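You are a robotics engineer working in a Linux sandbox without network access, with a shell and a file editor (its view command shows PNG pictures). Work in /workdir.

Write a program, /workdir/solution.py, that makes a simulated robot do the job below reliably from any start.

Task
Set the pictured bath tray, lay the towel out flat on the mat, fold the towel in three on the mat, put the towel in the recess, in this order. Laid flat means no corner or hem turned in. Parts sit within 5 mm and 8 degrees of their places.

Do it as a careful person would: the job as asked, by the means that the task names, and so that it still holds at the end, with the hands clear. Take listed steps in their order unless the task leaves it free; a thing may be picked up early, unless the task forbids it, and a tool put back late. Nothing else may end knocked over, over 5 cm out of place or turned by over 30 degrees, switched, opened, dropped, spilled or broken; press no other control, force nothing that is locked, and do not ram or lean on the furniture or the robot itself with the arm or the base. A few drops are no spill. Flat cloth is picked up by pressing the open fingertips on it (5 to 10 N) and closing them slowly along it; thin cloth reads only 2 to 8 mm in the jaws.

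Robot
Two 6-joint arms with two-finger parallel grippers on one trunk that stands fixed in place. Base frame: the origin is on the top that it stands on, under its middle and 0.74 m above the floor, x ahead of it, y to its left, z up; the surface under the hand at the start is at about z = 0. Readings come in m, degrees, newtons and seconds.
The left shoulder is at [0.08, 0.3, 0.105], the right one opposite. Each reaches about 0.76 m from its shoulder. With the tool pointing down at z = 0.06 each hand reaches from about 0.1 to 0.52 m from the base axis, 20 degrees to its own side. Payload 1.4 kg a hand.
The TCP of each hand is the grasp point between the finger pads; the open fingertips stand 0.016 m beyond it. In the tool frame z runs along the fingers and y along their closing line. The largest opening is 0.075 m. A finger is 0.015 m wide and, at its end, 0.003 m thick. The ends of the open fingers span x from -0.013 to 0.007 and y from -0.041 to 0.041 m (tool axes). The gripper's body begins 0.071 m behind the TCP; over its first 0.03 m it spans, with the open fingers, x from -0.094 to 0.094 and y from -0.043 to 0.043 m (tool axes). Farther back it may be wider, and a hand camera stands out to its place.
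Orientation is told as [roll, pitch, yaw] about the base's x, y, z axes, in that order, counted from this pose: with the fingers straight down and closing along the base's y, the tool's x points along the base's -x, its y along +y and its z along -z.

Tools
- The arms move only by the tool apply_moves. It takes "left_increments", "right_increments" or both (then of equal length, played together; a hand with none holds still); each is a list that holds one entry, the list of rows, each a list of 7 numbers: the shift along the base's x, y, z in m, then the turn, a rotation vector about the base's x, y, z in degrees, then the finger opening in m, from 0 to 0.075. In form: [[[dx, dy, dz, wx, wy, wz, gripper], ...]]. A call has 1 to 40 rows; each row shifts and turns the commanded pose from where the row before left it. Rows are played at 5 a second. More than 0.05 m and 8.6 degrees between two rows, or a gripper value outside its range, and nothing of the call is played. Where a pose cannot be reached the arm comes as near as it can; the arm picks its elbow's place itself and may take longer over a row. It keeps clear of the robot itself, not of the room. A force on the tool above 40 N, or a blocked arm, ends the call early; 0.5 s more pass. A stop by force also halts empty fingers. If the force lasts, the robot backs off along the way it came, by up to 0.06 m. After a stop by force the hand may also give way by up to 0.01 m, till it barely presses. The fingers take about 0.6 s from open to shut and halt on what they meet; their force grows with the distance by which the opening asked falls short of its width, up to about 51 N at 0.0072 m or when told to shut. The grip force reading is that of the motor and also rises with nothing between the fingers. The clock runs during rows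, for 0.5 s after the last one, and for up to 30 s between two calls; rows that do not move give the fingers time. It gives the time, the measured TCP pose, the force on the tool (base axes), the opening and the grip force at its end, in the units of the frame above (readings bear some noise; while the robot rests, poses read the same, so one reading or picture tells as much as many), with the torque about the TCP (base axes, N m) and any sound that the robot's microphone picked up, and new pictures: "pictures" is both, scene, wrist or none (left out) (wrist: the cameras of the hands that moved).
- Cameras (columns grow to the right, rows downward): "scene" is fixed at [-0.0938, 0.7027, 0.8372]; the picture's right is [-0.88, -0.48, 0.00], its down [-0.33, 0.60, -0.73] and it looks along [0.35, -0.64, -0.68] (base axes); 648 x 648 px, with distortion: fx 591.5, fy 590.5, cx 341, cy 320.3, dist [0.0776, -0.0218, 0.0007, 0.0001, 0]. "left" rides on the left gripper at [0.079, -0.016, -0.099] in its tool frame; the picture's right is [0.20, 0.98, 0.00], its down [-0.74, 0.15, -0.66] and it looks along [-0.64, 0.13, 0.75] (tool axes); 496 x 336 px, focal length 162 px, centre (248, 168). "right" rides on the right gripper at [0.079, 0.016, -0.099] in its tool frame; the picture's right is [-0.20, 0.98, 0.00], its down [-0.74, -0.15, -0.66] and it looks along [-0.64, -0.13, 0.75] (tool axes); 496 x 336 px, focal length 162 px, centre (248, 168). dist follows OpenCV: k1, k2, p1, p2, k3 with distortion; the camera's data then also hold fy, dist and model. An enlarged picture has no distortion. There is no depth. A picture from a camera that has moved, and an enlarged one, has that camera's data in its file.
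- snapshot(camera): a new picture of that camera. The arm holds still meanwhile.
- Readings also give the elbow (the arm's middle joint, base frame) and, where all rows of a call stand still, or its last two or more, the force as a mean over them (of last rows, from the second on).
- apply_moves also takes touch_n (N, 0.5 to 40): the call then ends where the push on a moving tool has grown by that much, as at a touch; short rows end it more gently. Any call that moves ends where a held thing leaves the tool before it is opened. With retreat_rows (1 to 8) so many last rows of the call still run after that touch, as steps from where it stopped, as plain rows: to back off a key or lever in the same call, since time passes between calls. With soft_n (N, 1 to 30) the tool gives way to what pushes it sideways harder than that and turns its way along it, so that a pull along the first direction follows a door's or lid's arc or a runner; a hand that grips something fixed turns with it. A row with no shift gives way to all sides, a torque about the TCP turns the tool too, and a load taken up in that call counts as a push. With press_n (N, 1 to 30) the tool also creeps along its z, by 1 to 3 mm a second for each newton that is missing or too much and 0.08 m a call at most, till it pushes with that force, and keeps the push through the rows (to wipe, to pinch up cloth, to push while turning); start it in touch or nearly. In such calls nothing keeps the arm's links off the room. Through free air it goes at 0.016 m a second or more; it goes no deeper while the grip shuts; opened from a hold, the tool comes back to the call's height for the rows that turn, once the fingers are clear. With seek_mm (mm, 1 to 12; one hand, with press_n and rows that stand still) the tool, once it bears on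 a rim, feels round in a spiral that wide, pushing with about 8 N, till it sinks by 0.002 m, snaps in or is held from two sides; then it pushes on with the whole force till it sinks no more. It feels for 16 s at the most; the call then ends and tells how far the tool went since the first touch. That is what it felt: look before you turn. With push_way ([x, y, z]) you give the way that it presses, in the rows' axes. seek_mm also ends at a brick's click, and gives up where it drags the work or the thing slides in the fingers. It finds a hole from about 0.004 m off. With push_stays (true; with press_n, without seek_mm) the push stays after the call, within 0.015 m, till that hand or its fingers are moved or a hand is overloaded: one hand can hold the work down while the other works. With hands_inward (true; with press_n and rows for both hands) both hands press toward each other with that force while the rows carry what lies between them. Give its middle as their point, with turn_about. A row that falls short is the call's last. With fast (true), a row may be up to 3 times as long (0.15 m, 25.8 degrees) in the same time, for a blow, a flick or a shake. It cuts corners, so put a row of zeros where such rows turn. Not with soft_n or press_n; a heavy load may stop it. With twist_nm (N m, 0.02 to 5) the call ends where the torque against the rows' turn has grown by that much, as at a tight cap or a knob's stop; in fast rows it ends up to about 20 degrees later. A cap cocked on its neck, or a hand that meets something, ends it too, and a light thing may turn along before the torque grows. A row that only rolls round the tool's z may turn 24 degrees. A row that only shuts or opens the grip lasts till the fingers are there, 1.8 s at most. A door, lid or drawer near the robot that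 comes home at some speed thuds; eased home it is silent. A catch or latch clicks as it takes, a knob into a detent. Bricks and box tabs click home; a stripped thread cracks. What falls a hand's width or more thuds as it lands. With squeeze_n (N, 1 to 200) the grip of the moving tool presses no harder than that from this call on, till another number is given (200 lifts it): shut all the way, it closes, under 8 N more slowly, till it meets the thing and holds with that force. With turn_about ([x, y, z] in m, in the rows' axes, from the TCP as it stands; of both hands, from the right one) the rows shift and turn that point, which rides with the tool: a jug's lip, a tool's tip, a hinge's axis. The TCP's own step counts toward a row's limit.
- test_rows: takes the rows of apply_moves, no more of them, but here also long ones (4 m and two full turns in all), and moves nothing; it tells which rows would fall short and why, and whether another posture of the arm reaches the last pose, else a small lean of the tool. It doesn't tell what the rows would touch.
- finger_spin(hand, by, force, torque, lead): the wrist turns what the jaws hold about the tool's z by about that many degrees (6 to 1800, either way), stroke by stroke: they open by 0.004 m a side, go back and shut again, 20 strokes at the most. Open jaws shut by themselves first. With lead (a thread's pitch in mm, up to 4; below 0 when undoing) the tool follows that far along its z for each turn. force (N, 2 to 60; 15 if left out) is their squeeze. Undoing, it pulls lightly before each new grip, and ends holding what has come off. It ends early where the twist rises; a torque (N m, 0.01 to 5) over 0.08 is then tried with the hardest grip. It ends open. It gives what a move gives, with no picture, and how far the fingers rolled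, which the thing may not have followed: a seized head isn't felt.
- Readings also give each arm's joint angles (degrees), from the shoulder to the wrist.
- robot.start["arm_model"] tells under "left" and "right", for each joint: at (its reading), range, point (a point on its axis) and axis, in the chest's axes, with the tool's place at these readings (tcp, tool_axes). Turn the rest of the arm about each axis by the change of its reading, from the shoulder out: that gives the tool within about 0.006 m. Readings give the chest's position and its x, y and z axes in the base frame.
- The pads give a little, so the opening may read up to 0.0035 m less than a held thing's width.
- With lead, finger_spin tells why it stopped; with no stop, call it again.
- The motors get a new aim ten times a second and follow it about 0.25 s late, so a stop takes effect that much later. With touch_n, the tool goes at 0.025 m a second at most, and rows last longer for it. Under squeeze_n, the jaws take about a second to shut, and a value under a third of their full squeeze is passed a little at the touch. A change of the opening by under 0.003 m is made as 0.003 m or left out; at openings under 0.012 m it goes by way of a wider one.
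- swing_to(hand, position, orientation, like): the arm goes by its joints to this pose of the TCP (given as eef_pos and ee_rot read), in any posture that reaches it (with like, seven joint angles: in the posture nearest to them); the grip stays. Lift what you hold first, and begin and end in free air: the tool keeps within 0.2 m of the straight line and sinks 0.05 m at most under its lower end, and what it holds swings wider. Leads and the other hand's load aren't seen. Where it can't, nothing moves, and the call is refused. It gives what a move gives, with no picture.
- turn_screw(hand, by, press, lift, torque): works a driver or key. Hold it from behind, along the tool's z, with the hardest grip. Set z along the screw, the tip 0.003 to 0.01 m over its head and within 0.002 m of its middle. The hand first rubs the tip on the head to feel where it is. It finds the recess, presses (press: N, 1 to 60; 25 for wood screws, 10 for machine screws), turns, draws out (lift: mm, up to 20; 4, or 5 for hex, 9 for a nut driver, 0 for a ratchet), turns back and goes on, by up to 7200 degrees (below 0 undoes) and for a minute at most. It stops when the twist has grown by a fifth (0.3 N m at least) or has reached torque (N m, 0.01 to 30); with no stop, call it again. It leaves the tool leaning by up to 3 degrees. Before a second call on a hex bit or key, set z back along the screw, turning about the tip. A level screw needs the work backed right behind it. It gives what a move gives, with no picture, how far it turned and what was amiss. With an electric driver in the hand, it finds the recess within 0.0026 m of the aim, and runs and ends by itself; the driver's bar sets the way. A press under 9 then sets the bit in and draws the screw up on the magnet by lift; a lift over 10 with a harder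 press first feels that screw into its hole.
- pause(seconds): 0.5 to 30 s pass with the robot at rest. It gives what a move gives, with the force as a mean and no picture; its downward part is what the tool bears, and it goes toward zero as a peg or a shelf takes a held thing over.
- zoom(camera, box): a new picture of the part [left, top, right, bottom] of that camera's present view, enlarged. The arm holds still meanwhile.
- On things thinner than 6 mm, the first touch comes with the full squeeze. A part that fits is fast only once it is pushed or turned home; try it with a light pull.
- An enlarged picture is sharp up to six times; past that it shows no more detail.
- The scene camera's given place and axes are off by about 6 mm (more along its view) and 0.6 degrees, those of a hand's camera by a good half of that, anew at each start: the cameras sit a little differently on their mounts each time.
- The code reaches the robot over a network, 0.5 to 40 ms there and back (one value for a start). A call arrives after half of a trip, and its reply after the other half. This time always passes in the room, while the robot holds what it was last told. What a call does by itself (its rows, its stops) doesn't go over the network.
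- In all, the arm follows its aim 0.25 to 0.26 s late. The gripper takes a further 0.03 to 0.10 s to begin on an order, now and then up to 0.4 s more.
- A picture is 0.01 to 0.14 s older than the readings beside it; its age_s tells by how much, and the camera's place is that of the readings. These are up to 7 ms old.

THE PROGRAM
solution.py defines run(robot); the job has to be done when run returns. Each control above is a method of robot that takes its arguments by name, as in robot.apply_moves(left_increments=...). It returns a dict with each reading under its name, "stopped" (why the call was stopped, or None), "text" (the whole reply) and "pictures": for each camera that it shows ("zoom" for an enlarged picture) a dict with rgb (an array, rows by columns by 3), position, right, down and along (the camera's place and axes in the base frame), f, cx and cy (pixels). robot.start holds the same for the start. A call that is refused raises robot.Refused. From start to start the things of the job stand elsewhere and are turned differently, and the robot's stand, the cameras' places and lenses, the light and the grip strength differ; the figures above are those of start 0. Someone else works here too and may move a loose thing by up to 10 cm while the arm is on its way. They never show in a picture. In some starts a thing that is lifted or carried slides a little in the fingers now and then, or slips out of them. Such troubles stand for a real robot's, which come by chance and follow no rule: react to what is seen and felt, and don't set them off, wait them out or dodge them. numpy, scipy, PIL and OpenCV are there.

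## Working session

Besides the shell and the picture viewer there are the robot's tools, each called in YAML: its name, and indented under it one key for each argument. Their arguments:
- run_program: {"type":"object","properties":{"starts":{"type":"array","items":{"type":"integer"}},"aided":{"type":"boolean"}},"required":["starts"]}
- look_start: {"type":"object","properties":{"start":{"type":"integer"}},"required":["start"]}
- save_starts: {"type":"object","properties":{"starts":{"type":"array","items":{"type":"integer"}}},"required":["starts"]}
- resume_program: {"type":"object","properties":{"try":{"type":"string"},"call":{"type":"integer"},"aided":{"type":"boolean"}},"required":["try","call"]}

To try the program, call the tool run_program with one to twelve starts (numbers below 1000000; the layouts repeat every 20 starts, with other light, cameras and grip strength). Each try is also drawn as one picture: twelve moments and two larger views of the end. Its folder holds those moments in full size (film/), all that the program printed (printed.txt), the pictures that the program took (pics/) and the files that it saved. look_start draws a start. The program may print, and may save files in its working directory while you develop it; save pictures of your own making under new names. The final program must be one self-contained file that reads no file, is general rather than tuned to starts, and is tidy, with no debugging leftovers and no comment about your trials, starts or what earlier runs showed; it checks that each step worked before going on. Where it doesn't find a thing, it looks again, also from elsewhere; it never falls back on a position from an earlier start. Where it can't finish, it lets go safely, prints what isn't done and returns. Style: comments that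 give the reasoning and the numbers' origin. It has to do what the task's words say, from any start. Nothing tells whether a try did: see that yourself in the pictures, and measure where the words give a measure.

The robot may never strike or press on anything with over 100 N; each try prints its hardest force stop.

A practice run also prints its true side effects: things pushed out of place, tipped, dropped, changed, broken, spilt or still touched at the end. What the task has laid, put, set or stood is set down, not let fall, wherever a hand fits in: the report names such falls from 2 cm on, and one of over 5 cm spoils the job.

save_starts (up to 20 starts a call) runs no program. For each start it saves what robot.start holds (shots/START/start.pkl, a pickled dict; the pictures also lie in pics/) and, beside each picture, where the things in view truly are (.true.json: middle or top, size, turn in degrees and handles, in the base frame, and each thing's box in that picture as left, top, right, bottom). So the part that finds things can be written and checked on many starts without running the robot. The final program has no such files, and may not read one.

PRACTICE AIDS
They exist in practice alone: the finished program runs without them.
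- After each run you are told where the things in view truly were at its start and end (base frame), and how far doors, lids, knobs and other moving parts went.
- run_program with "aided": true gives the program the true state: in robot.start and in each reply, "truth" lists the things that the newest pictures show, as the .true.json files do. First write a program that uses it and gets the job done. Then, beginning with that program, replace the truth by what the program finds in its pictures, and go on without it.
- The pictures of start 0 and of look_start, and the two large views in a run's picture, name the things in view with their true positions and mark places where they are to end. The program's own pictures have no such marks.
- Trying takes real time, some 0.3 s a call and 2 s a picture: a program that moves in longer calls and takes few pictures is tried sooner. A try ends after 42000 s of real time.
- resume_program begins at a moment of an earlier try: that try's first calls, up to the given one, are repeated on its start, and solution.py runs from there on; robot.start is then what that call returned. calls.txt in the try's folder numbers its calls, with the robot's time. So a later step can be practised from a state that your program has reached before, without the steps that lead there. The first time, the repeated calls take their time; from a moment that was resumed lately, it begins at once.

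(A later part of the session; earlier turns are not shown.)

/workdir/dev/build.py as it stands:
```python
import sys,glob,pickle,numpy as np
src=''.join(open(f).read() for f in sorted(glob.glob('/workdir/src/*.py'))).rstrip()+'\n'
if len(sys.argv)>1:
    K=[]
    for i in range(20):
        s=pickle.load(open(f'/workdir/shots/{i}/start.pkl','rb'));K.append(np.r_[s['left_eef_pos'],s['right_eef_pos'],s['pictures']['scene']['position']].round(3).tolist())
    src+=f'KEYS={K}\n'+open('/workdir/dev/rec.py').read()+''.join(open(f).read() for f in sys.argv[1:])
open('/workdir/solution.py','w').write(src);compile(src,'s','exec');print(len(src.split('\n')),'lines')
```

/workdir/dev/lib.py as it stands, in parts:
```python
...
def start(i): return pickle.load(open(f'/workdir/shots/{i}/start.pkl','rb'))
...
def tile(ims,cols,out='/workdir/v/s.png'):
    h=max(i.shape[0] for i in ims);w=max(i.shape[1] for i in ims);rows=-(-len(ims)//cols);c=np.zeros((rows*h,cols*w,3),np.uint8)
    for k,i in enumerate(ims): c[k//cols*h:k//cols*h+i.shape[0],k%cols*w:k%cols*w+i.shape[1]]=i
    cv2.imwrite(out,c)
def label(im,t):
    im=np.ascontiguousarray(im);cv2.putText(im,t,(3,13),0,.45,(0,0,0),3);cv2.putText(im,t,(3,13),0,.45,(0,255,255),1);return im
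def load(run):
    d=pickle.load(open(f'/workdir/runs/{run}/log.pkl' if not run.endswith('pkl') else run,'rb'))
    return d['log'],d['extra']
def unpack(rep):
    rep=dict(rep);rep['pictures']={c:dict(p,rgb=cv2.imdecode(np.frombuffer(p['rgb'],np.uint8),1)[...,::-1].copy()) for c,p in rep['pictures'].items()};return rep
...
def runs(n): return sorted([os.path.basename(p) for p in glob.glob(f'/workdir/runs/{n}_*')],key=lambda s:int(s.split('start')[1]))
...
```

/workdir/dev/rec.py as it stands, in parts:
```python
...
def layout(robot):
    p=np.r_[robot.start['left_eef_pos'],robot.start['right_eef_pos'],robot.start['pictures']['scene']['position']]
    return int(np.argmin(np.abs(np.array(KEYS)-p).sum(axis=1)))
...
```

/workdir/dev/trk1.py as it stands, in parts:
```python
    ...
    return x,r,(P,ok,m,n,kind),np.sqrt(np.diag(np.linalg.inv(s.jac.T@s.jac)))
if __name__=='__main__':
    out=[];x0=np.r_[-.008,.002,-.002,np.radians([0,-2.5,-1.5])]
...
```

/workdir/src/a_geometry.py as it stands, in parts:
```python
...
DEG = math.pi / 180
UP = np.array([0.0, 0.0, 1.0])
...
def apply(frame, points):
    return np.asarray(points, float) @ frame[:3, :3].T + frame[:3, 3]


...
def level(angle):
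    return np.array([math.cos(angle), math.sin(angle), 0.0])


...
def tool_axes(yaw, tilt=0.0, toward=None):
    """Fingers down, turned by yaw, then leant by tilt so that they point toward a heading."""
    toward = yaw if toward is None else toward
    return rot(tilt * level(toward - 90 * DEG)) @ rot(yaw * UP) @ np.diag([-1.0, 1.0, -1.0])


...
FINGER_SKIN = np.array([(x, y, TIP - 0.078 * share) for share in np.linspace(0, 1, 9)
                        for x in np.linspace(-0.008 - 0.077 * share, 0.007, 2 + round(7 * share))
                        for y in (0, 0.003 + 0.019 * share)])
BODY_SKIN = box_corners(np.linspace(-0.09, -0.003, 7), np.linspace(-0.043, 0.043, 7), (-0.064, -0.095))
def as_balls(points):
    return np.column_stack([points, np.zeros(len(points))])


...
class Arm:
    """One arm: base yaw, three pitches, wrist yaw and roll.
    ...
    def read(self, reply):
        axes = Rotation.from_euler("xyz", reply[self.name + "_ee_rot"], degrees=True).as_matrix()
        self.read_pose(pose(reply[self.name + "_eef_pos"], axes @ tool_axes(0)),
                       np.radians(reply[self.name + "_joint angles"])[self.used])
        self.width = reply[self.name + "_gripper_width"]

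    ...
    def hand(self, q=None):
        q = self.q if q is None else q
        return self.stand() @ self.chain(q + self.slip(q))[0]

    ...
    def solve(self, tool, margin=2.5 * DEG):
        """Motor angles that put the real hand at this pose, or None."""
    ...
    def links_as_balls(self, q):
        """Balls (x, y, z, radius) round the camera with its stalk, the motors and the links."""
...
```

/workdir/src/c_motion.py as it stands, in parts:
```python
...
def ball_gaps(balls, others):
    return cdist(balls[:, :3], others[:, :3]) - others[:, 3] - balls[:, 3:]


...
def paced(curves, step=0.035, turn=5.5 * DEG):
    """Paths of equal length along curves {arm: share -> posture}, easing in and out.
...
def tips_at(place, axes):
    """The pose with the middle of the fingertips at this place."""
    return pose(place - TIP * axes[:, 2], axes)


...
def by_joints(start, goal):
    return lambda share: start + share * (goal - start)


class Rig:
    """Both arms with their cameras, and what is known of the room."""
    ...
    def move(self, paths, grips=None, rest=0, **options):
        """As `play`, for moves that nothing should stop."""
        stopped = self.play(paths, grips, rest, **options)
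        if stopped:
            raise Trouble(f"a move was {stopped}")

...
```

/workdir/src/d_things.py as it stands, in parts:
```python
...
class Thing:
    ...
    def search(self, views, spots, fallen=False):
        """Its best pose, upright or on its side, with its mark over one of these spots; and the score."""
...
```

```bash
cd /workdir/dev; python3 - <<'E'
from lib import *
import re,collections
c=collections.Counter()
for n in ('007','008','009'):
  for run in runs(n):
    log,_=load(run)
    for k,(nm,kw,r,w) in enumerate(log):
        for key in r:
            if 'reach' in key or 'leant' in key: print(run,k,key[:30],str(r[key])[:110])
E
cat > e6.py <<'E'
def run(robot):
    lay=layout(robot);rig=Rig(robot);L,R=rig.arms;rng=np.random.default_rng(lay);out=[]
    rig.move(paced({a:by_joints(a.q,a.q-np.radians([0,25,0,0,0,0])) for a in rig.arms}))
    rig.move(paced({a:by_joints(a.q,np.radians([0,0,90,70,90,0])) for a in rig.arms}),rest=2)
    def rows(a,q,n): return [np.array(a.rows([a.q+s*(q-a.q) for s in np.linspace(0,1,n+1)],[a.width*.99]*n)).tolist()]
    def axes(): return tool_axes(rng.uniform(-math.pi,math.pi),rng.uniform(-45,45)*DEG*rng.uniform(0,1))
    t=time.time()
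    while len(out)<700 and time.time()-t<420:
        if len(out)%2==0:
            a=rig.arms[rng.integers(2)];q=a.solve(tips_at(a.foot*[1,1,0]+rng.uniform(.08,.26)*level(rng.uniform(-100,100)*DEG)+rng.uniform(0,.12)*UP,axes()))
            if q is None: continue
            goals={a:q}
        else:
            c=np.array([rng.uniform(.2,.45),rng.uniform(-.2,.15),rng.choice([.005,.005,.08,.2])]);d=rng.uniform(.03,.13)*level(rng.uniform(0,180)*DEG)
            goals={L:L.solve(tips_at(c+d,axes())),R:R.solve(tips_at(c-d,axes()))}
            if any(q is None for q in goals.values()): continue
        try: r=robot.test_rows(**{a.name+'_increments':rows(a,q,30) for a,q in goals.items()})
        except robot.Refused as e: r={'text':'REFUSED '+str(e)}
        out.append(({a.name:(a.q,q) for a,q in goals.items()},{k:v for k,v in r.items() if k!='pictures'}))
    pickle.dump((out,{a.name:a.q for a in rig.arms}),open('tr.pkl','wb'));print(len(out))
E
cd ..; python3 dev/build.py dev/e6.py
```

```text
008_start0 46 right hand out of reach, appro row 3 (row 3: the arm would meet the other arm; short by 0.019 m and 1.0 degrees)
008_start0 48 right hand out of reach, appro row 1 (row 1: the arm would meet the other arm; short by 0.009 m and 2.0 degrees)
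008_start1 88 left hand out of reach, approa row 1 (row 1: the arm would meet the robot's body; short by 0.011 m and 2.0 degrees)
008_start1 89 left hand out of reach, approa row 1 (row 1: the arm would meet the robot's body; short by 0.004 m and 1.0 degrees)
008_start1 90 left hand out of reach, approa row 1 (row 1: the arm would meet the robot's body; short by 0.005 m and 1.0 degrees)
008_start1 91 left hand out of reach, approa row 1 (row 1: the arm would meet the robot's body; short by 0.005 m and 1.0 degrees)
008_start2 44 right hand out of reach, appro row 23 (row 23: the arm would meet the other arm; short by 0.016 m and 5.0 degrees)
008_start2 45 left hand out of reach, approa row 1 (row 1: the arm would meet the other arm; short by 0.007 m and 1.0 degrees)
008_start2 45 right hand out of reach, appro row 1 (row 1: the arm would meet the other arm; short by 0.009 m and 1.0 degrees)
008_start2 46 left hand out of reach, approa row 2 (row 2: the arm would meet the other arm; short by 0.011 m and 1.0 degrees)
008_start2 46 right hand out of reach, appro row 2 (row 2: the arm would meet the other arm; short by 0.018 m and 4.0 degrees)
008_start2 47 left hand out of reach, approa row 1 (row 1: the arm would meet the other arm; short by 0.003 m and 0.0 degrees)
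008_start2 47 right hand out of reach, appro row 1 (row 1: the arm would meet the other arm; short by 0.015 m and 3.0 degrees)
008_start3 71 left hand out of reach, approa row 13 (row 13: the arm would meet the other arm; short by 0.015 m and 5.0 degrees)
008_start3 72 left hand out of reach, approa row 1 (row 1: the arm would meet the other arm; short by 0.015 m and 2.0 degrees)
008_start3 73 left hand out of reach, approa row 1 (row 1: the arm would meet the other arm; short by 0.016 m and 2.0 degrees)
008_start3 73 right hand out of reach, appro row 1 (row 1: the arm would meet the other arm; short by 0.01 m and 2.0 degrees)
008_start3 74 left hand out of reach, approa row 1 (row 1: the arm would meet the other arm; short by 0.017 m and 3.0 degrees)
008_start3 75 left hand out of reach, approa row 1 (row 1: the arm would meet the other arm; short by 0.008 m and 2.0 degrees)
008_start3 76 left hand out of reach, approa row 1 (row 1: the arm would meet the other arm; short by 0.008 m and 2.0 degrees)
008_start3 82 right hand out of reach, appro row 1 (row 1: the arm would meet the other arm; short by 0.008 m and 2.0 degrees)
008_start3 86 left hand out of reach, approa row 5 (row 5: the arm would meet the other arm; short by 0.008 m and 5.0 degrees)
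008_start3 86 right hand out of reach, appro row 5 (row 5: the arm would meet the other arm; short by 0.011 m and 3.0 degrees)
008_start3 87 left hand out of reach, approa row 2 (row 2: the arm would meet the other arm; short by 0.017 m and 4.0 degrees)
008_start4 72 right hand out of reach, appro row 24 (row 24: the arm would meet the other arm; short by 0.019 m and 5.0 degrees)
008_start4 73 right hand out of reach, appro row 1 (row 1: the arm would meet the other arm; short by 0.016 m and 2.0 degrees)
008_start4 74 right hand out of reach, appro row 1 (row 1: the arm would meet the other arm; short by 0.019 m and 3.0 degrees)
008_start4 75 right hand out of reach, appro row 1 (row 1: the arm would meet the other arm; short by 0.009 m and 1.0 degrees)
008_start4 76 right hand out of reach, appro row 1 (row 1: the arm would meet the other arm; short by 0.011 m and 2.0 degrees)
008_start4 77 right hand out of reach, appro row 1 (row 1: the arm would meet the other arm; short by 0.009 m and 1.0 degrees)
008_start4 80 left hand out of reach, approa row 1 (row 1: the arm would meet the other arm; short by 0.01 m and 1.0 degrees)
008_start4 83 left hand out of reach, approa row 2 (row 2: the arm would meet the other arm; short by 0.01 m and 2.0 degrees)
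008_start4 84 left hand out of reach, approa row 2 (row 2: the arm would meet the other arm; short by 0.01 m and 2.0 degrees)
008_start4 87 left hand out of reach, approa row 22 (row 22: the arm would meet the other arm; short by 0.003 m and 0.0 degrees)
008_start4 91 right hand out of reach, appro row 1 (row 1: the arm would meet the other arm; short by 0.007 m and 2.0 degrees)
008_start4 95 left hand out of reach, approa row 4 (row 4: the arm would meet the other arm; short by 0.003 m and 0.0 degrees)
008_start4 96 left hand out of reach, approa row 1 (row 1: the arm would meet the other arm; short by 0.011 m and 1.0 degrees)
008_start4 96 right hand out of reach, appro row 1 (row 1: the arm would meet the other arm; short by 0.01 m and 1.0 degrees)
008_start4 102 right hand out of reach, appro row 24 (row 24: the arm would meet the other arm; short by 0.007 m and 2.0 degrees)
008_start4 103 left hand out of reach, approa row 1 (row 1: the arm would meet the other arm; short by 0.004 m and 0.0 degrees)
008_start4 103 right hand out of reach, appro row 1 (row 1: the arm would meet the other arm; short by 0.017 m and 2.0 degrees)
008_start4 104 left hand out of reach, approa row 1 (row 1: the arm would meet the other arm; short by 0.008 m and 0.0 degrees)
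008_start4 104 right hand out of reach, appro row 1 (row 1: the arm would meet the other arm; short by 0.012 m and 1.0 degrees)
008_start4 105 left hand out of reach, approa row 1 (row 1: the arm would meet the other arm; short by 0.01 m and 0.0 degrees)
008_start4 105 right hand out of reach, appro row 1 (row 1: the arm would meet the other arm; short by 0.013 m and 2.0 degrees)
008_start4 106 left hand out of reach, approa row 1 (row 1: the arm would meet the other arm; short by 0.01 m and 0.0 degrees)
008_start4 106 right hand out of reach, appro row 1 (row 1: the arm would meet the other arm; short by 0.014 m and 2.0 degrees)
008_start4 107 left hand out of reach, approa row 1 (row 1: the arm would meet the other arm; short by 0.01 m and 0.0 degrees)
008_start4 107 right hand out of reach, appro row 1 (row 1: the arm would meet the other arm; short by 0.014 m and 2.0 degrees)
008_start4 113 right hand out of reach, appro row 2 (row 2: the arm would meet the other arm; short by 0.017 m and 3.0 degrees)
008_start4 114 left hand out of reach, approa row 1 (row 1: the arm would meet the other arm; short by 0.007 m and 0.0 degrees)
008_start4 114 right hand out of reach, appro row 1 (row 1: the arm would meet the other arm; short by 0.012 m and 1.0 degrees)
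008_start4 115 left hand out of reach, approa row 1 (row 1: the arm would meet the other arm; short by 0.013 m and 0.0 degrees)
008_start4 115 right hand out of reach, appro row 1 (row 1: the arm would meet the other arm; short by 0.01 m and 1.0 degrees)
008_start4 116 left hand out of reach, approa row 1 (row 1: the arm would meet the other arm; short by 0.007 m and 0.0 degrees)
008_start4 116 right hand out of reach, appro row 1 (row 1: the arm would meet the other arm; short by 0.008 m and 1.0 degrees)
008_start4 117 left hand out of reach, approa row 1 (row 1: the arm would meet the other arm; short by 0.01 m and 0.0 degrees)
008_start4 117 right hand out of reach, appro row 1 (row 1: the arm would meet the other arm; short by 0.014 m and 1.0 degrees)
008_start4 121 left hand out of reach, approa row 2 (row 2: the arm would meet the other arm; short by 0.011 m and 1.0 degrees)
008_start4 121 right hand out of reach, appro row 2 (row 2: the arm would meet the other arm; short by 0.008 m and 1.0 degrees)
008_start4 122 left hand out of reach, approa row 1 (row 1: the arm would meet the other arm; short by 0.016 m and 2.0 degrees)
008_start4 122 right hand out of reach, appro row 1 (row 1: the arm would meet the other arm; short by 0.006 m and 1.0 degrees)
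008_start6 74 right hand out of reach, appro row 9 (row 9: the arm would meet the other arm; short by 0.009 m and 1.0 degrees)
008_start6 75 right hand out of reach, appro row 1 (row 1: the arm would meet the other arm; short by 0.019 m and 1.0 degrees)
008_start6 76 right hand out of reach, appro row 1 (row 1: the arm would meet the other arm; short by 0.018 m and 1.0 degrees)
008_start6 77 right hand out of reach, appro row 1 (row 1: the arm would meet the other arm; short by 0.011 m and 1.0 degrees)
008_start6 78 right hand out of reach, appro row 1 (row 1: the arm would meet the other arm; short by 0.008 m and 0.0 degrees)
008_start6 79 right hand out of reach, appro row 1 (row 1: the arm would meet the other arm; short by 0.01 m and 1.0 degrees)
008_start6 82 left hand out of reach, approa row 1 (row 1: the arm would meet the other arm; short by 0.013 m and 1.0 degrees)
008_start6 85 left hand out of reach, approa row 1 (row 1: the arm would meet the other arm; short by 0.003 m and 1.0 degrees)
008_start6 86 left hand out of reach, approa row 1 (row 1: the arm would meet the other arm; short by 0.004 m and 1.0 degrees)
008_start6 102 right hand out of reach, appro row 9 (row 9: the arm would meet the other arm; short by 0.004 m and 0.0 degrees)
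008_start6 103 right hand out of reach, appro row 1 (row 1: the arm would meet the other arm; short by 0.018 m and 1.0 degrees)
008_start6 104 right hand out of reach, appro row 1 (row 1: the arm would meet the other arm; short by 0.019 m and 1.0 degrees)
008_start6 105 right hand out of reach, appro row 1 (row 1: the arm would meet the other arm; short by 0.013 m and 1.0 degrees)
008_start6 106 right hand out of reach, appro row 1 (row 1: the arm would meet the other arm; short by 0.01 m and 1.0 degrees)
008_start6 107 right hand out of reach, appro row 1 (row 1: the arm would meet the other arm; short by 0.009 m and 0.0 degrees)
008_start6 110 left hand out of reach, approa row 1 (row 1: the arm would meet the other arm; short by 0.014 m and 1.0 degrees)
008_start6 113 right hand out of reach, appro row 1 (row 1: the arm would meet the other arm; short by 0.006 m and 0.0 degrees)
008_start6 114 right hand out of reach, appro row 1 (row 1: the arm would meet the other arm; short by 0.014 m and 2.0 degrees)
008_start6 115 right hand out of reach, appro row 1 (row 1: the arm would meet the other arm; short by 0.012 m and 1.0 degrees)
008_start6 116 left hand out of reach, approa row 1 (row 1: the arm would meet the other arm; short by 0.005 m and 0.0 degrees)
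008_start6 116 right hand out of reach, appro row 1 (row 1: the arm would meet the other arm; short by 0.014 m and 2.0 degrees)
008_start6 117 left hand out of reach, approa row 1 (row 1: the arm would meet the other arm; short by 0.009 m and 0.0 degrees)
008_start6 117 right hand out of reach, appro row 1 (row 1: the arm would meet the other arm; short by 0.014 m and 2.0 degrees)
008_start6 121 right hand out of reach, appro row 3 (row 3: the arm would meet the other arm; short by 0.009 m and 0.0 degrees)
008_start6 122 left hand out of reach, approa row 1 (row 1: the arm would meet the other arm; short by 0.018 m and 1.0 degrees)
008_start7 75 right hand out of reach, appro row 6 (row 6: the arm would meet the other arm; short by 0.031 m and 5.0 degrees)
008_start7 76 left hand out of reach, approa row 2 (row 2: the arm would meet the other arm; short by 0.005 m and 1.0 degrees)
008_start7 76 right hand out of reach, appro row 2 (row 2: the arm would meet the other arm; short by 0.026 m and 4.0 degrees)
008_start7 77 right hand out of reach, appro row 1 (row 1: the arm would meet the other arm; short by 0.016 m and 2.0 degrees)
008_start7 78 left hand out of reach, approa row 1 (row 1: the arm would meet the other arm; short by 0.004 m and 0.0 degrees)
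008_start7 78 right hand out of reach, appro row 1 (row 1: the arm would meet the other arm; short by 0.011 m and 1.0 degrees)
008_start7 79 left hand out of reach, approa row 1 (row 1: the arm would meet the other arm; short by 0.004 m and 0.0 degrees)
008_start7 79 right hand out of reach, appro row 1 (row 1: the arm would meet the other arm; short by 0.013 m and 2.0 degrees)
008_start7 80 left hand out of reach, approa row 1 (row 1: the arm would meet the other arm; short by 0.004 m and 0.0 degrees)
008_start7 80 right hand out of reach, appro row 1 (row 1: the arm would meet the other arm; short by 0.013 m and 2.0 degrees)
008_start7 83 right hand out of reach, appro row 1 (row 1: the arm would meet the other arm; short by 0.017 m and 1.0 degrees)
008_start7 104 right hand out of reach, appro row 6 (row 6: the arm would meet the other arm; short by 0.031 m and 5.0 degrees)
008_start7 105 right hand out of reach, appro row 1 (row 1: the arm would meet the other arm; short by 0.017 m and 2.0 degrees)
008_start10 44 right hand out of reach, appro row 21 (row 21: the arm would meet the other arm; short by 0.003 m and 1.0 degrees)
008_start10 45 left hand out of reach, approa row 2 (row 2: the arm would meet the other arm; short by 0.02 m and 1.0 degrees)
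008_start10 45 right hand out of reach, appro row 2 (row 2: the arm would meet the other arm; short by 0.031 m and 2.0 degrees)
008_start10 46 right hand out of reach, appro row 1 (row 1: the arm would meet the other arm; short by 0.013 m and 0.0 degrees)
008_start10 47 right hand out of reach, appro row 2 (row 2: the arm would meet the other arm; short by 0.018 m and 0.0 degrees)
008_start10 48 right hand out of reach, appro row 1 (row 1: the arm would meet the other arm; short by 0.004 m and 0.0 degrees)
008_start10 49 right hand out of reach, appro row 1 (row 1: the arm would meet the other arm; short by 0.009 m and 0.0 degrees)
008_start10 52 left hand out of reach, approa row 1 (row 1: the arm would meet the other arm; short by 0.022 m and 2.0 degrees)
008_start10 55 left hand out of reach, approa row 1 (row 1: the arm would meet the other arm; short by 0.013 m and 2.0 degrees)
008_start10 73 right hand out of reach, appro row 15 (row 15: the arm would meet the other arm; short by 0.015 m and 1.0 degrees)
008_start10 74 right hand out of reach, appro row 1 (row 1: the arm would meet the other arm; short by 0.018 m and 2.0 degrees)
008_start10 75 right hand out of reach, appro row 1 (row 1: the arm would meet the other arm; short by 0.019 m and 1.0 degrees)
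008_start10 76 right hand out of reach, appro row 1 (row 1: the arm would meet the other arm; short by 0.021 m and 1.0 degrees)
008_start10 77 left hand out of reach, approa row 1 (row 1: the arm would meet the other arm; short by 0.004 m and 0.0 degrees)
008_start10 77 right hand out of reach, appro row 1 (row 1: the arm would meet the other arm; short by 0.013 m and 1.0 degrees)
008_start10 78 right hand out of reach, appro row 1 (row 1: the arm would meet the other arm; short by 0.014 m and 1.0 degrees)
008_start10 88 left hand out of reach, approa row 8 (row 8: the arm would meet the other arm; short by 0.006 m and 1.0 degrees)
008_start10 88 the right forearm leant on som 
008_start10 89 left hand out of reach, approa row 5 (row 5: the arm would meet the other arm; short by 0.028 m and 3.0 degrees)
008_start10 90 left hand out of reach, approa row 2 (row 2: the arm would meet the other arm; short by 0.023 m and 3.0 degrees)
008_start10 91 left hand out of reach, approa row 2 (row 2: the arm would meet the other arm; short by 0.022 m and 3.0 degrees)
008_start10 92 left hand out of reach, approa row 2 (row 2: the arm would meet the other arm; short by 0.019 m and 2.0 degrees)
008_start10 102 right hand out of reach, appro row 15 (row 15: the arm would meet the other arm; short by 0.015 m and 2.0 degrees)
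008_start10 103 right hand out of reach, appro row 1 (row 1: the arm would meet the other arm; short by 0.023 m and 2.0 degrees)
008_start10 104 right hand out of reach, appro row 2 (row 2: the arm would meet the other arm; short by 0.044 m and 3.0 degrees)
008_start10 105 right hand out of reach, appro row 1 (row 1: the arm would meet the other arm; short by 0.01 m and 0.0 degrees)
008_start10 106 right hand out of reach, appro row 1 (row 1: the arm would meet the other arm; short by 0.014 m and 1.0 degrees)
008_start10 107 right hand out of reach, appro row 1 (row 1: the arm would meet the other arm; short by 0.013 m and 1.0 degrees)
008_start10 113 right hand out of reach, appro row 1 (row 1: the arm would meet the other arm; short by 0.006 m and 1.0 degrees)
008_start10 114 right hand out of reach, appro row 2 (row 2: the arm would meet the other arm; short by 0.026 m and 1.0 degrees)
008_start10 115 right hand out of reach, appro row 1 (row 1: the arm would meet the other arm; short by 0.009 m and 0.0 degrees)
008_start10 116 right hand out of reach, appro row 1 (row 1: the arm would meet the other arm; short by 0.01 m and 1.0 degrees)
008_start10 117 right hand out of reach, appro row 1 (row 1: the arm would meet the other arm; short by 0.012 m and 1.0 degrees)
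008_start10 120 the left forearm leant on some 
008_start10 127 right hand out of reach, appro row 18 (row 18: the arm would meet the other arm; short by 0.028 m and 2.0 degrees)
008_start10 137 left hand out of reach, approa row 6 (row 6: the arm would meet the other arm; short by 0.003 m and 0.0 degrees)
008_start10 138 left hand out of reach, approa row 1 (row 1: the arm would meet the other arm; short by 0.015 m and 1.0 degrees)
008_start10 138 right hand out of reach, appro row 1 (row 1: the arm would meet the other arm; short by 0.012 m and 2.0 degrees)
008_start10 139 left hand out of reach, approa row 1 (row 1: the arm would meet the other arm; short by 0.015 m and 1.0 degrees)
008_start10 145 left hand out of reach, approa row 2 (row 2: the arm would meet the other arm; short by 0.014 m and 0.0 degrees)
008_start10 145 right hand out of reach, appro row 2 (row 2: the arm would meet the other arm; short by 0.017 m and 0.0 degrees)
008_start10 158 left hand out of reach, approa row 21 (row 21: the arm would meet the other arm; short by 0.015 m and 3.0 degrees)
008_start10 160 left hand out of reach, approa row 2 (row 2: the arm would meet the other arm; short by 0.008 m and 2.0 degrees)
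008_start10 160 right hand out of reach, appro row 2 (row 2: the arm would meet the other arm; short by 0.021 m and 3.0 degrees)
008_start10 162 left hand out of reach, approa row 1 (row 1: the arm would meet the other arm; short by 0.013 m and 0.0 degrees)
009_start11 186 right hand out of reach, appro row 2 (row 2: the arm would meet the robot's body; short by 0.004 m and 0.0 degrees)
009_start11 187 right hand out of reach, appro row 1 (row 1: the arm would meet the robot's body; short by 0.006 m and 0.0 degrees)
009_start11 188 right hand out of reach, appro row 1 (row 1: the arm would meet the robot's body; short by 0.013 m and 0.0 degrees)
009_start11 189 right hand out of reach, appro row 1 (row 1: the arm would meet the robot's body; short by 0.013 m and 0.0 degrees)
009_start11 190 right hand out of reach, appro row 1 (row 1: the arm would meet the robot's body; short by 0.013 m and 0.0 degrees)
009_start11 203 right hand out of reach, appro row 3 (row 3: the arm would meet the robot's body; short by 0.003 m and 0.0 degrees)
009_start11 204 right hand out of reach, appro row 1 (row 1: the arm would meet the robot's body; short by 0.006 m and 0.0 degrees)
009_start11 205 right hand out of reach, appro row 1 (row 1: the arm would meet the robot's body; short by 0.013 m and 0.0 degrees)
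009_start11 206 right hand out of reach, appro row 1 (row 1: the arm would meet the robot's body; short by 0.014 m and 0.0 degrees)
009_start11 207 right hand out of reach, appro row 1 (row 1: the arm would meet the robot's body; short by 0.014 m and 0.0 degrees)
009_start11 220 right hand out of reach, appro row 3 (row 3: the arm would meet the robot's body; short by 0.004 m and 0.0 degrees)
009_start11 221 right hand out of reach, appro row 1 (row 1: the arm would meet the robot's body; short by 0.006 m and 0.0 degrees)
009_start11 222 right hand out of reach, appro row 1 (row 1: the arm would meet the robot's body; short by 0.013 m and 0.0 degrees)
009_start11 223 right hand out of reach, appro row 1 (row 1: the arm would meet the robot's body; short by 0.014 m and 0.0 degrees)
009_start11 224 right hand out of reach, appro row 1 (row 1: the arm would meet the robot's body; short by 0.013 m and 0.0 degrees)
1696 lines
```

run_program:
  starts: [0,1,2]

```text
start 0: the program ran to its end; ended at 14 s after 702 calls; force stops 0; side effects: none; picture: runs/010_start0/film.png
truly, at the start (base frame, m): bath oil bottle middle [0.486, -0.422, 0.044], turned 71.0 degrees; lotion bottle middle [0.479, -0.539, 0.044], turned 110.0 degrees; mouthwash bottle middle [0.41, -0.431, 0.044], turned 14.0 degrees; cotton bud tub middle [0.387, -0.51, 0.038], turned 107.0 degrees; tub lid middle [0.23, -0.553, 0.009], turned -86.0 degrees; soap dish middle [0.301, -0.441, 0.009], turned -3.0 degrees; soap bar middle [0.212, -0.411, 0.011], turned -128.0 degrees; towel middle [0.372, 0.429, 0.024], its own corners [[0.447, 0.475, 0.004], [0.431, 0.344, 0.003], [0.263, 0.344, 0.003], [0.409, 0.511, 0.007]], 26% lying open; mat top [0.36, 0.085, 0.0], turned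 -90.0 degrees; recess top [0.355, -0.186, 0.006], turned -90.0 degrees; shampoo miniature middle [0.339, -0.614, 0.039], turned -44.0 degrees; soap carton middle [0.22, -0.684, 0.01], turned -87.0 degrees; comb carton middle [0.284, -0.66, 0.009], turned -84.0 degrees; face wipes pack middle [0.23, -0.8, 0.009], turned -90.0 degrees; toothbrush carton middle [0.402, -0.702, 0.01], turned -75.0 degrees; toothbrush carton middle [0.358, -0.785, 0.01], turned -80.0 degrees
truly, at the end (base frame, m): bath oil bottle middle [0.486, -0.422, 0.044], turned 71.0 degrees; lotion bottle middle [0.479, -0.539, 0.044], turned 110.0 degrees; mouthwash bottle middle [0.41, -0.431, 0.044], turned 14.0 degrees; cotton bud tub middle [0.387, -0.51, 0.038], turned 107.0 degrees; tub lid middle [0.23, -0.553, 0.009], turned -86.0 degrees; soap dish middle [0.301, -0.441, 0.009], turned -3.0 degrees; soap bar middle [0.212, -0.411, 0.011], turned -128.0 degrees; towel middle [0.372, 0.429, 0.024], its own corners [[0.447, 0.475, 0.004], [0.431, 0.344, 0.003], [0.263, 0.344, 0.003], [0.409, 0.511, 0.007]], 26% lying open; mat top [0.36, 0.085, 0.0], turned -90.0 degrees; recess top [0.355, -0.186, 0.006], turned -90.0 degrees; bath tray middle [0.355, -0.235, 0.012], turned -90.0 degrees; bath tray leaflet middle [0.635, -0.2, 0.133], turned -90.0 degrees; shampoo miniature middle [0.339, -0.614, 0.039], turned -44.0 degrees; face wipes pack middle [0.485, -0.632, 0.009], turned 0.0 degrees; comb carton middle [0.284, -0.66, 0.009], turned -84.0 degrees; toothbrush carton middle [0.402, -0.702, 0.01], turned -75.0 degrees
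700

start 1: the program ran to its end; ended at 31 s after 702 calls; force stops 0; side effects: none; picture: runs/010_start1/film.png
truly, at the start (base frame, m): bath oil bottle middle [0.354, -0.358, 0.044], turned 57.0 degrees; lotion bottle middle [0.591, -0.419, 0.044], turned -64.0 degrees; mouthwash bottle middle [0.384, -0.487, 0.044], turned 164.0 degrees; cotton bud tub middle [0.447, -0.372, 0.038], turned 171.0 degrees; tub lid middle [0.179, -0.414, 0.009], turned -162.0 degrees; soap dish middle [0.271, -0.385, 0.009], turned 175.0 degrees; soap bar middle [0.32, -0.477, 0.011], turned -73.0 degrees; towel middle [0.35, 0.502, 0.019], its own corners [[0.442, 0.561, 0.003], [0.433, 0.423, 0.003], [0.281, 0.374, 0.003], [0.317, 0.636, 0.003]], 36% lying open; recess top [0.305, -0.136, 0.006], turned -90.0 degrees; shampoo miniature middle [0.289, -0.564, 0.039], turned -44.0 degrees; comb carton middle [0.234, -0.61, 0.009], turned -84.0 degrees; soap carton middle [0.17, -0.634, 0.01], turned -87.0 degrees; toothbrush carton middle [0.352, -0.652, 0.01], turned -75.0 degrees; face wipes pack middle [0.435, -0.582, 0.009], turned 0.0 degrees; face wipes pack middle [0.18, -0.75, 0.009], turned -90.0 degrees; toothbrush carton middle [0.308, -0.735, 0.01], turned -80.0 degrees
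truly, at the end (base frame, m): bath oil bottle middle [0.354, -0.358, 0.044], turned 57.0 degrees; lotion bottle middle [0.591, -0.419, 0.044], turned -64.0 degrees; mouthwash bottle middle [0.384, -0.487, 0.044], turned 164.0 degrees; cotton bud tub middle [0.447, -0.372, 0.038], turned 171.0 degrees; tub lid middle [0.179, -0.414, 0.009], turned -162.0 degrees; soap dish middle [0.271, -0.385, 0.009], turned 175.0 degrees; soap bar middle [0.32, -0.477, 0.011], turned -73.0 degrees; towel middle [0.35, 0.502, 0.019], its own corners [[0.442, 0.561, 0.003], [0.433, 0.423, 0.003], [0.281, 0.374, 0.003], [0.317, 0.636, 0.003]], 36% lying open; mat top [0.31, 0.135, 0.0], turned -90.0 degrees; recess top [0.305, -0.136, 0.006], turned -90.0 degrees; bath tray middle [0.305, -0.185, 0.012], turned -90.0 degrees; bath tray leaflet middle [0.585, -0.15, 0.133], turned -90.0 degrees; shampoo miniature middle [0.289, -0.564, 0.039], turned -44.0 degrees; face wipes pack middle [0.435, -0.582, 0.009], turned 0.0 degrees; comb carton middle [0.234, -0.61, 0.009], turned -84.0 degrees; toothbrush carton middle [0.352, -0.652, 0.01], turned -75.0 degrees
truly, parts that move: light switch rocker turns from -7 (shut) to 7 (open) degrees: 7 at the start, 7 to 7 on the way, 7 at the end
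700

start 2: the program ran to its end; ended at 26 s after 702 calls; force stops 0; side effects: none; picture: runs/010_start2/film.png
truly, at the start (base frame, m): bath oil bottle middle [0.275, -0.555, 0.044], turned -115.0 degrees; lotion bottle middle [0.537, -0.455, 0.044], turned -139.0 degrees; mouthwash bottle middle [0.454, -0.454, 0.044], turned 95.0 degrees; cotton bud tub middle [0.39, -0.412, 0.038], turned -68.0 degrees; tub lid middle [0.064, -0.482, 0.009], turned 164.0 degrees; soap dish middle [0.601, -0.561, 0.009], turned -143.0 degrees; soap bar middle [0.218, -0.467, 0.011], turned -33.0 degrees; towel middle [0.402, 0.363, 0.023], its own corners [[0.483, 0.435, 0.003], [0.475, 0.297, 0.003], [0.342, 0.248, 0.003], [0.415, 0.455, 0.004]], 25% lying open; mat top [0.36, 0.085, 0.0], turned -90.0 degrees; recess top [0.355, -0.186, 0.006], turned -90.0 degrees; shampoo miniature middle [0.339, -0.614, 0.039], turned -44.0 degrees; comb carton middle [0.284, -0.66, 0.009], turned -84.0 degrees; soap carton middle [0.22, -0.684, 0.01], turned -87.0 degrees; bath tray middle [0.355, -0.235, 0.012], turned -90.0 degrees; toothbrush carton middle [0.402, -0.702, 0.01], turned -75.0 degrees; face wipes pack middle [0.485, -0.632, 0.009], turned 0.0 degrees
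truly, at the end (base frame, m): bath oil bottle middle [0.275, -0.555, 0.044], turned -115.0 degrees; lotion bottle middle [0.537, -0.455, 0.044], turned -139.0 degrees; mouthwash bottle middle [0.454, -0.454, 0.044], turned 95.0 degrees; cotton bud tub middle [0.39, -0.412, 0.038], turned -68.0 degrees; tub lid middle [0.064, -0.482, 0.009], turned 164.0 degrees; soap dish middle [0.601, -0.561, 0.009], turned -143.0 degrees; soap bar middle [0.218, -0.467, 0.011], turned -33.0 degrees; towel middle [0.402, 0.363, 0.023], its own corners [[0.483, 0.435, 0.003], [0.475, 0.297, 0.003], [0.342, 0.248, 0.003], [0.415, 0.455, 0.004]], 25% lying open; mat top [0.36, 0.085, 0.0], turned -90.0 degrees; recess top [0.355, -0.186, 0.006], turned -90.0 degrees; bath tray middle [0.355, -0.235, 0.012], turned -90.0 degrees; bath tray leaflet middle [0.635, -0.2, 0.133], turned -90.0 degrees; shampoo miniature middle [0.339, -0.614, 0.039], turned -44.0 degrees; face wipes pack middle [0.485, -0.632, 0.009], turned 0.0 degrees; comb carton middle [0.284, -0.66, 0.009], turned -84.0 degrees; toothbrush carton middle [0.402, -0.702, 0.01], turned -75.0 degrees
700
```

```bash
cd /workdir/dev; cat > sc.py <<'E'
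from lib import *
import re,collections
def data():
    D=[]
    for s in (0,1,2):
        out,home=pickle.load(open(f'/workdir/runs/010_start{s}/tr.pkl','rb'))
        arms={n:Arm(n,start(s)) for n in('left','right')}
        for goals,r in out:
            m=re.findall(r'row (\d+): ([^;)]*)',r['text'])
            m=sorted((int(a),b) for a,b in m)
            def at(k): return {n:(goals[n][0]+k/30*(goals[n][1]-goals[n][0]) if n in goals else home[n]) for n in arms}
            D.append((arms,at,m[0] if m else None,list(goals),r['text'],goals,home))
    return D
if __name__=='__main__':
    D=data();c=collections.Counter((len(d[3]),d[2] and re.sub(r'[\d.]+','#',d[2][1])) for d in D);print(c)
    for d in D[:6]: print(d[4][:600]);print('--')
E
python3 sc.py
```

```text
Counter({(1, None): 786, (2, None): 660, (2, 'the arm would meet the other arm'): 371, (1, "the arm would meet the robot's body"): 264, (2, "the arm would meet the robot's body"): 19})
every row is in reach
--
every row is in reach
--
every row is in reach
--
every row is in reach
--
every row is in reach
--
every row is in reach
--
```

```bash
cd /workdir/dev; cat > sc2.py <<'E'
from sc import *
D=data()
print([d[4][:500] for d in D if d[2]][:2])
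# current model's gap at last-good and first-bad rows
def parts(arm,q,w=.075):
    tool=arm.hand(q);links=arm.links_as_balls(q);f=FINGER_SKIN+[0,w/2,0]
    return as_balls(apply(tool,np.vstack([f,f*[1,-1,1]]))),as_balls(apply(tool,BODY_SKIN)),links
B=[];G=[]
for arms,at,m,who,*_ in D:
    if len(who)==2:
        def g(k):
            q=at(k);a=np.vstack(parts(arms['left'],q['left']));b=np.vstack(parts(arms['right'],q['right']));M=ball_gaps(a,b);i,j=np.unravel_index(M.argmin(),M.shape);return M.min(),i-len(a),j-len(b)
        if m and 'other' in m[1]: B.append((*g(m[0]),g(m[0]-1)[0]))
        elif not m: G.append(g(30))
B=np.array(B);G=np.array(G)
print('bad pct',np.percentile(B[:,0],[0,10,50,90,97,100]),'lastgood',np.percentile(B[:,3],[0,10,50,90,100]),'good',np.percentile(G[:,0],[0,1,3,10,30]))
for key in sorted(set(map(tuple,np.sort(np.maximum(B[:,1:3],-15),axis=1)))):
    k=(np.sort(np.maximum(B[:,1:3],-15),axis=1)==key).all(axis=1)
    if k.sum()>3: print(key,k.sum(),np.percentile(B[k,0],[0,50,100]))
E
python3 sc2.py
```

```text
["left hand would fall short: row 27, 28, 29, 30 (row 27: the arm would meet the robot's body; short by 0.005 m and 2.0 degrees; no clear posture reaches the last pose from here)", "right hand would fall short: row 27, 28, 29, 30 (row 27: the arm would meet the robot's body; short by 0.012 m and 4.0 degrees; no clear posture reaches the last pose from here)"]
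bad pct [-0.01  -0.009  0.031  0.083  0.095  0.126] lastgood [-0.009 -0.     0.045  0.095  0.143] good [-0.01 -0.01 -0.01 -0.01 -0.01]
(np.float64(-15.0), np.float64(-14.0)) 110 [0.044 0.059 0.071]
(np.float64(-14.0), np.float64(-14.0)) 56 [0.083 0.083 0.126]
(np.float64(-14.0), np.float64(-9.0)) 205 [-0.01  -0.     0.031]
```

```bash
cd /workdir/dev; sed -i 's/def at(k): return/def at(k,goals=goals,home=home,arms=arms): return/' sc.py; python3 sc2.py | tail -n +2
```

```text
bad pct [-0.042 -0.026 -0.012  0.002  0.007  0.012] lastgood [-0.04  -0.013  0.002  0.016  0.027] good [-0.088 -0.059 -0.042 -0.016  0.007]
(np.float64(-15.0), np.float64(-15.0)) 8 [0.002 0.005 0.012]
(np.float64(-15.0), np.float64(-14.0)) 10 [-0.014 -0.012  0.012]
(np.float64(-15.0), np.float64(-9.0)) 9 [-0.016  0.     0.007]
(np.float64(-14.0), np.float64(-11.0)) 35 [-0.042 -0.027 -0.001]
(np.float64(-14.0), np.float64(-9.0)) 25 [-0.012 -0.003  0.01 ]
(np.float64(-13.0), np.float64(-9.0)) 4 [-0.026 -0.017 -0.01 ]
(np.float64(-11.0), np.float64(-9.0)) 13 [-0.023 -0.006  0.002]
(np.float64(-10.0), np.float64(-9.0)) 86 [-0.033 -0.012  0.01 ]
(np.float64(-9.0), np.float64(-9.0)) 147 [-0.036 -0.013  0.011]
(np.float64(-9.0), np.float64(-7.0)) 5 [-0.031 -0.011 -0.007]
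(np.float64(-9.0), np.float64(-1.0)) 12 [-0.018 -0.008  0.008]
```

```bash
cd /workdir/dev; cat > sc3.py <<'E'
from sc import *
D=data()
def parts(arm,q,w=.075):
    tool=arm.hand(q);links=arm.links_as_balls(q);f=FINGER_SKIN+[0,w/2,0]
    return as_balls(apply(tool,np.vstack([f,f*[1,-1,1]]))),as_balls(apply(tool,BODY_SKIN)),links
S=[]
for arms,at,m,who,*_ in D:
    if len(who)==1:
        a=arms[who[0]]
        for k,lab in ([(m[0],1),(m[0]-1,0)] if m else [(30,0)]):
            q=at(k)[who[0]];f,b,l=parts(a,q);hand=np.vstack([f,b,l[:6]])
            post=(np.hypot(np.maximum(hand[:,0]-.05,0),hand[:,1])-.05-hand[:,3]).min()
            up=ball_gaps(hand,l[6:10]);bs=ball_gaps(hand,a.base)
            S.append([lab,bs.min(),max(np.unravel_index(bs.argmin(),bs.shape)[0]-len(hand),-7),up.min(),max(np.unravel_index(up.argmin(),up.shape)[0]-len(hand),-7),np.unravel_index(up.argmin(),up.shape)[1],post,*np.degrees(q)])
S=np.array(S);bad=S[S[:,0]==1];good=S[S[:,0]==0]
for n,c in (('base',1),('upper',3),('post',6)): print(n,np.percentile(bad[:,c],[0,10,50,90,100]),np.percentile(good[:,c],[0,3,10,50]))
mn=lambda X:np.minimum(X[:,1],X[:,3])
print(np.percentile(mn(bad),[0,10,50,90,97,100]),np.percentile(mn(good),[0,1,3,10,30]))
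print(bad[np.argsort(-mn(bad))[:14]])
# deep good pairs
c=collections.Counter()
for arms,at,m,who,txt,*_ in D:
    if len(who)==2 and not m:
        q=at(30);a=np.vstack(parts(arms['left'],q['left']));b=np.vstack(parts(arms['right'],q['right']));M=ball_gaps(a,b);i,j=np.unravel_index(M.argmin(),M.shape)
        if M.min()<-.03: c[(max(i-len(a),-15),max(j-len(b),-15),txt[:60])]+=1
print(c)
E
python3 sc3.py
```

```text
base [-0.011  0.004  0.013  0.05   0.158] [-0.008  0.011  0.016  0.059]
upper [-0.026 -0.006  0.027  0.064  0.146] [-0.021 -0.004  0.015  0.055]
post [-0.089 -0.021  0.158  0.295  0.343] [-0.086 -0.05   0.008  0.216]
[-0.026 -0.006  0.01   0.043  0.114  0.146] [-0.021 -0.01  -0.004  0.01   0.024]
[[   1.       0.153   -7.       0.146   -7.       0.      -0.067   93.26     4.939  121.194   53.411   97.93   -65.295]
 [   1.       0.144   -7.       0.135   -7.       0.      -0.051   81.514    2.037  119.203   63.307  115.102   90.033]
 [   1.       0.138   -7.       0.131   -7.       0.      -0.059   78.6     -4.159  122.843   60.255   95.062   93.773]
 [   1.       0.138   -7.       0.125   -7.       0.      -0.073   90.192   -2.712  119.942   64.676   80.347 -100.637]
 [   1.       0.146   -7.       0.122   -7.       0.      -0.083  102.628   -5.907  110.317   76.487   96.074  -81.579]
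 [   1.       0.137   -7.       0.122   -7.       0.      -0.08    98.687   -7.83   118.38    67.853   93.967  -88.403]
 [   1.       0.146   -7.       0.12    -7.       0.      -0.082  108.264   -3.415  115.745   70.078  116.107  -64.404]
 [   1.       0.116   -7.       0.124   -7.       0.      -0.058   86.362   -4.801  130.419   52.469   92.666 -111.609]
 [   1.       0.117   -7.       0.114   -7.       0.      -0.037   78.75    -5.068  125.368   59.593   85.981   68.418]
 [   1.       0.133   -6.       0.107   -6.       0.      -0.064   88.655    5.088  118.106   58.265   94.087  -45.563]
 [   1.       0.12    -7.       0.102   -7.       0.      -0.085  102.271   -2.539  117.364   69.981   98.67   -55.662]
 [   1.       0.145   -7.       0.095   -6.       1.      -0.06    99.86     1.625  104.73    77.618   94.417  -42.077]
 [   1.       0.108   -7.       0.091   -6.       0.      -0.078   99.74     4.086  124.511   61.745  101.754  -48.145]
 [   1.       0.158   -6.       0.086   -6.       1.      -0.089   91.976    8.59    98.664   77.693   88.623   15.52 ]]
Counter({(np.int64(-9), np.int64(-10), 'every row is in reach'): 7, (np.int64(-2), np.int64(-1), 'every row is in reach'): 7, (np.int64(-1), np.int64(-1), 'every row is in reach'): 6, (np.int64(-9), np.int64(-9), 'every row is in reach'): 5, (np.int64(-10), np.int64(-9), 'every row is in reach'): 4, (np.int64(-14), np.int64(-11), 'every row is in reach'): 3, (np.int64(-1), np.int64(-2), 'every row is in reach'): 1, (np.int64(-1), np.int64(-9), 'every row is in reach'): 1, (np.int64(-11), np.int64(-14), 'every row is in reach'): 1, (np.int64(-11), np.int64(-9), 'every row is in reach'): 1, (np.int64(-1), np.int64(-3), 'every row is in reach'): 1, (np.int64(-9), np.int64(-11), 'every row is in reach'): 1})
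```

```bash
cd /workdir/dev; cat >> sc3.py <<'E'
print('-----')
b=bad[bad[:,6]>.02];g=good[good[:,6]>.02]
for tb in (.014,.018,.022,.026):
    print(tb,[(tu,int(((b[:,1]>tb)&(b[:,3]>tu)).sum()),int(((g[:,1]<tb)|(g[:,3]<tu)).sum())) for tu in (-.005,.005,.012,.02)],len(b),len(g))
print(b[(b[:,1]>.018)&(b[:,3]>.005)][:12])
E
python3 sc3.py | sed -n '/-----/,$p'
```

```text
-----
0.014 [(-0.005, 61, 90), (0.005, 55, 122), (0.012, 52, 144), (0.02, 49, 173)] 220 923
0.018 [(-0.005, 36, 151), (0.005, 34, 179), (0.012, 33, 198), (0.02, 31, 222)] 220 923
0.022 [(-0.005, 27, 210), (0.005, 26, 232), (0.012, 25, 246), (0.02, 23, 263)] 220 923
0.026 [(-0.005, 20, 256), (0.005, 19, 272), (0.012, 18, 284), (0.02, 17, 299)] 220 923
[[   1.       0.023   -7.       0.048   -7.       0.       0.313 -123.399  -33.296  141.365   67.306   76.183  108.713]
 [   1.       0.035   -7.       0.065   -7.       0.       0.054   55.11   -27.227  143.319   61.531   88.175   71.57 ]
 [   1.       0.022   -7.       0.017   -6.       0.       0.022   75.984  -23.075  139.744   67.542   95.394  -37.35 ]
 [   1.       0.019   -7.       0.035   -7.       0.       0.141   25.685  -34.637  137.557   73.463   72.476  -74.01 ]
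 [   1.       0.021   -7.       0.045   -6.       0.       0.101   50.53   -28.524  148.17    56.377   85.788  -49.924]
 [   1.       0.024   -7.       0.034   -6.       0.       0.308  -65.059  -30.729  140.159   66.184   88.309  -46.916]
 [   1.       0.039   -7.       0.07    -3.       0.       0.034   67.453  -25.306  146.702   57.953   87.957   87.499]
 [   1.       0.031   -7.       0.063   -7.       0.       0.331  -73.722  -28.757  143.129   63.342   75.368  -80.769]
 [   1.       0.035   -7.       0.066   -7.       0.       0.032  111.845  -32.23   145.213   61.857  104.233  -76.028]
 [   1.       0.034   -7.       0.049   -7.       0.       0.063   43.664  -28.703  139.94    67.845   79.334   64.562]
 [   1.       0.019   -7.       0.053   -7.       0.       0.235  -31.979  -30.119  143.881   68.891   57.472  -92.948]
 [   1.       0.046   -7.       0.068   -2.       0.       0.039   42.058  -17.917  150.143   51.848   70.091   73.783]]
```

```bash
cd /workdir/dev; cat > t11.py <<'E'
from lib import *
import re
ims=[]
want=sys.argv[1].split(',')
for run in runs('008')[int(sys.argv[2]):int(sys.argv[3])]:
    log,_=load(run);notes=open(f'/workdir/runs/{run}/notes.txt').read()
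    for w in want:
        m=re.search(r'\[(\d+) \d+s\] TOWEL '+w+r' .*?\]\] ([\d.]+)',notes)
        if not m: ims.append(np.zeros((336,400,3),np.uint8));continue
        k=int(m[1]);p=unpack(log[k][2])['pictures']['zoom'];ims.append(label(p['rgb'][:,48:448,::-1].copy(),f'{run[4:]} {w} {m[2]}'))
tile(ims,int(sys.argv[4]))
E
python3 t11.py start,dragged 0 10 4; python3 -c "
import cv2;im=cv2.imread('/workdir/v/s.png');cv2.imwrite('/workdir/v/s.png',cv2.resize(im,None,fx=.85,fy=.85,interpolation=cv2.INTER_AREA))"
```

```text
(no output)
```

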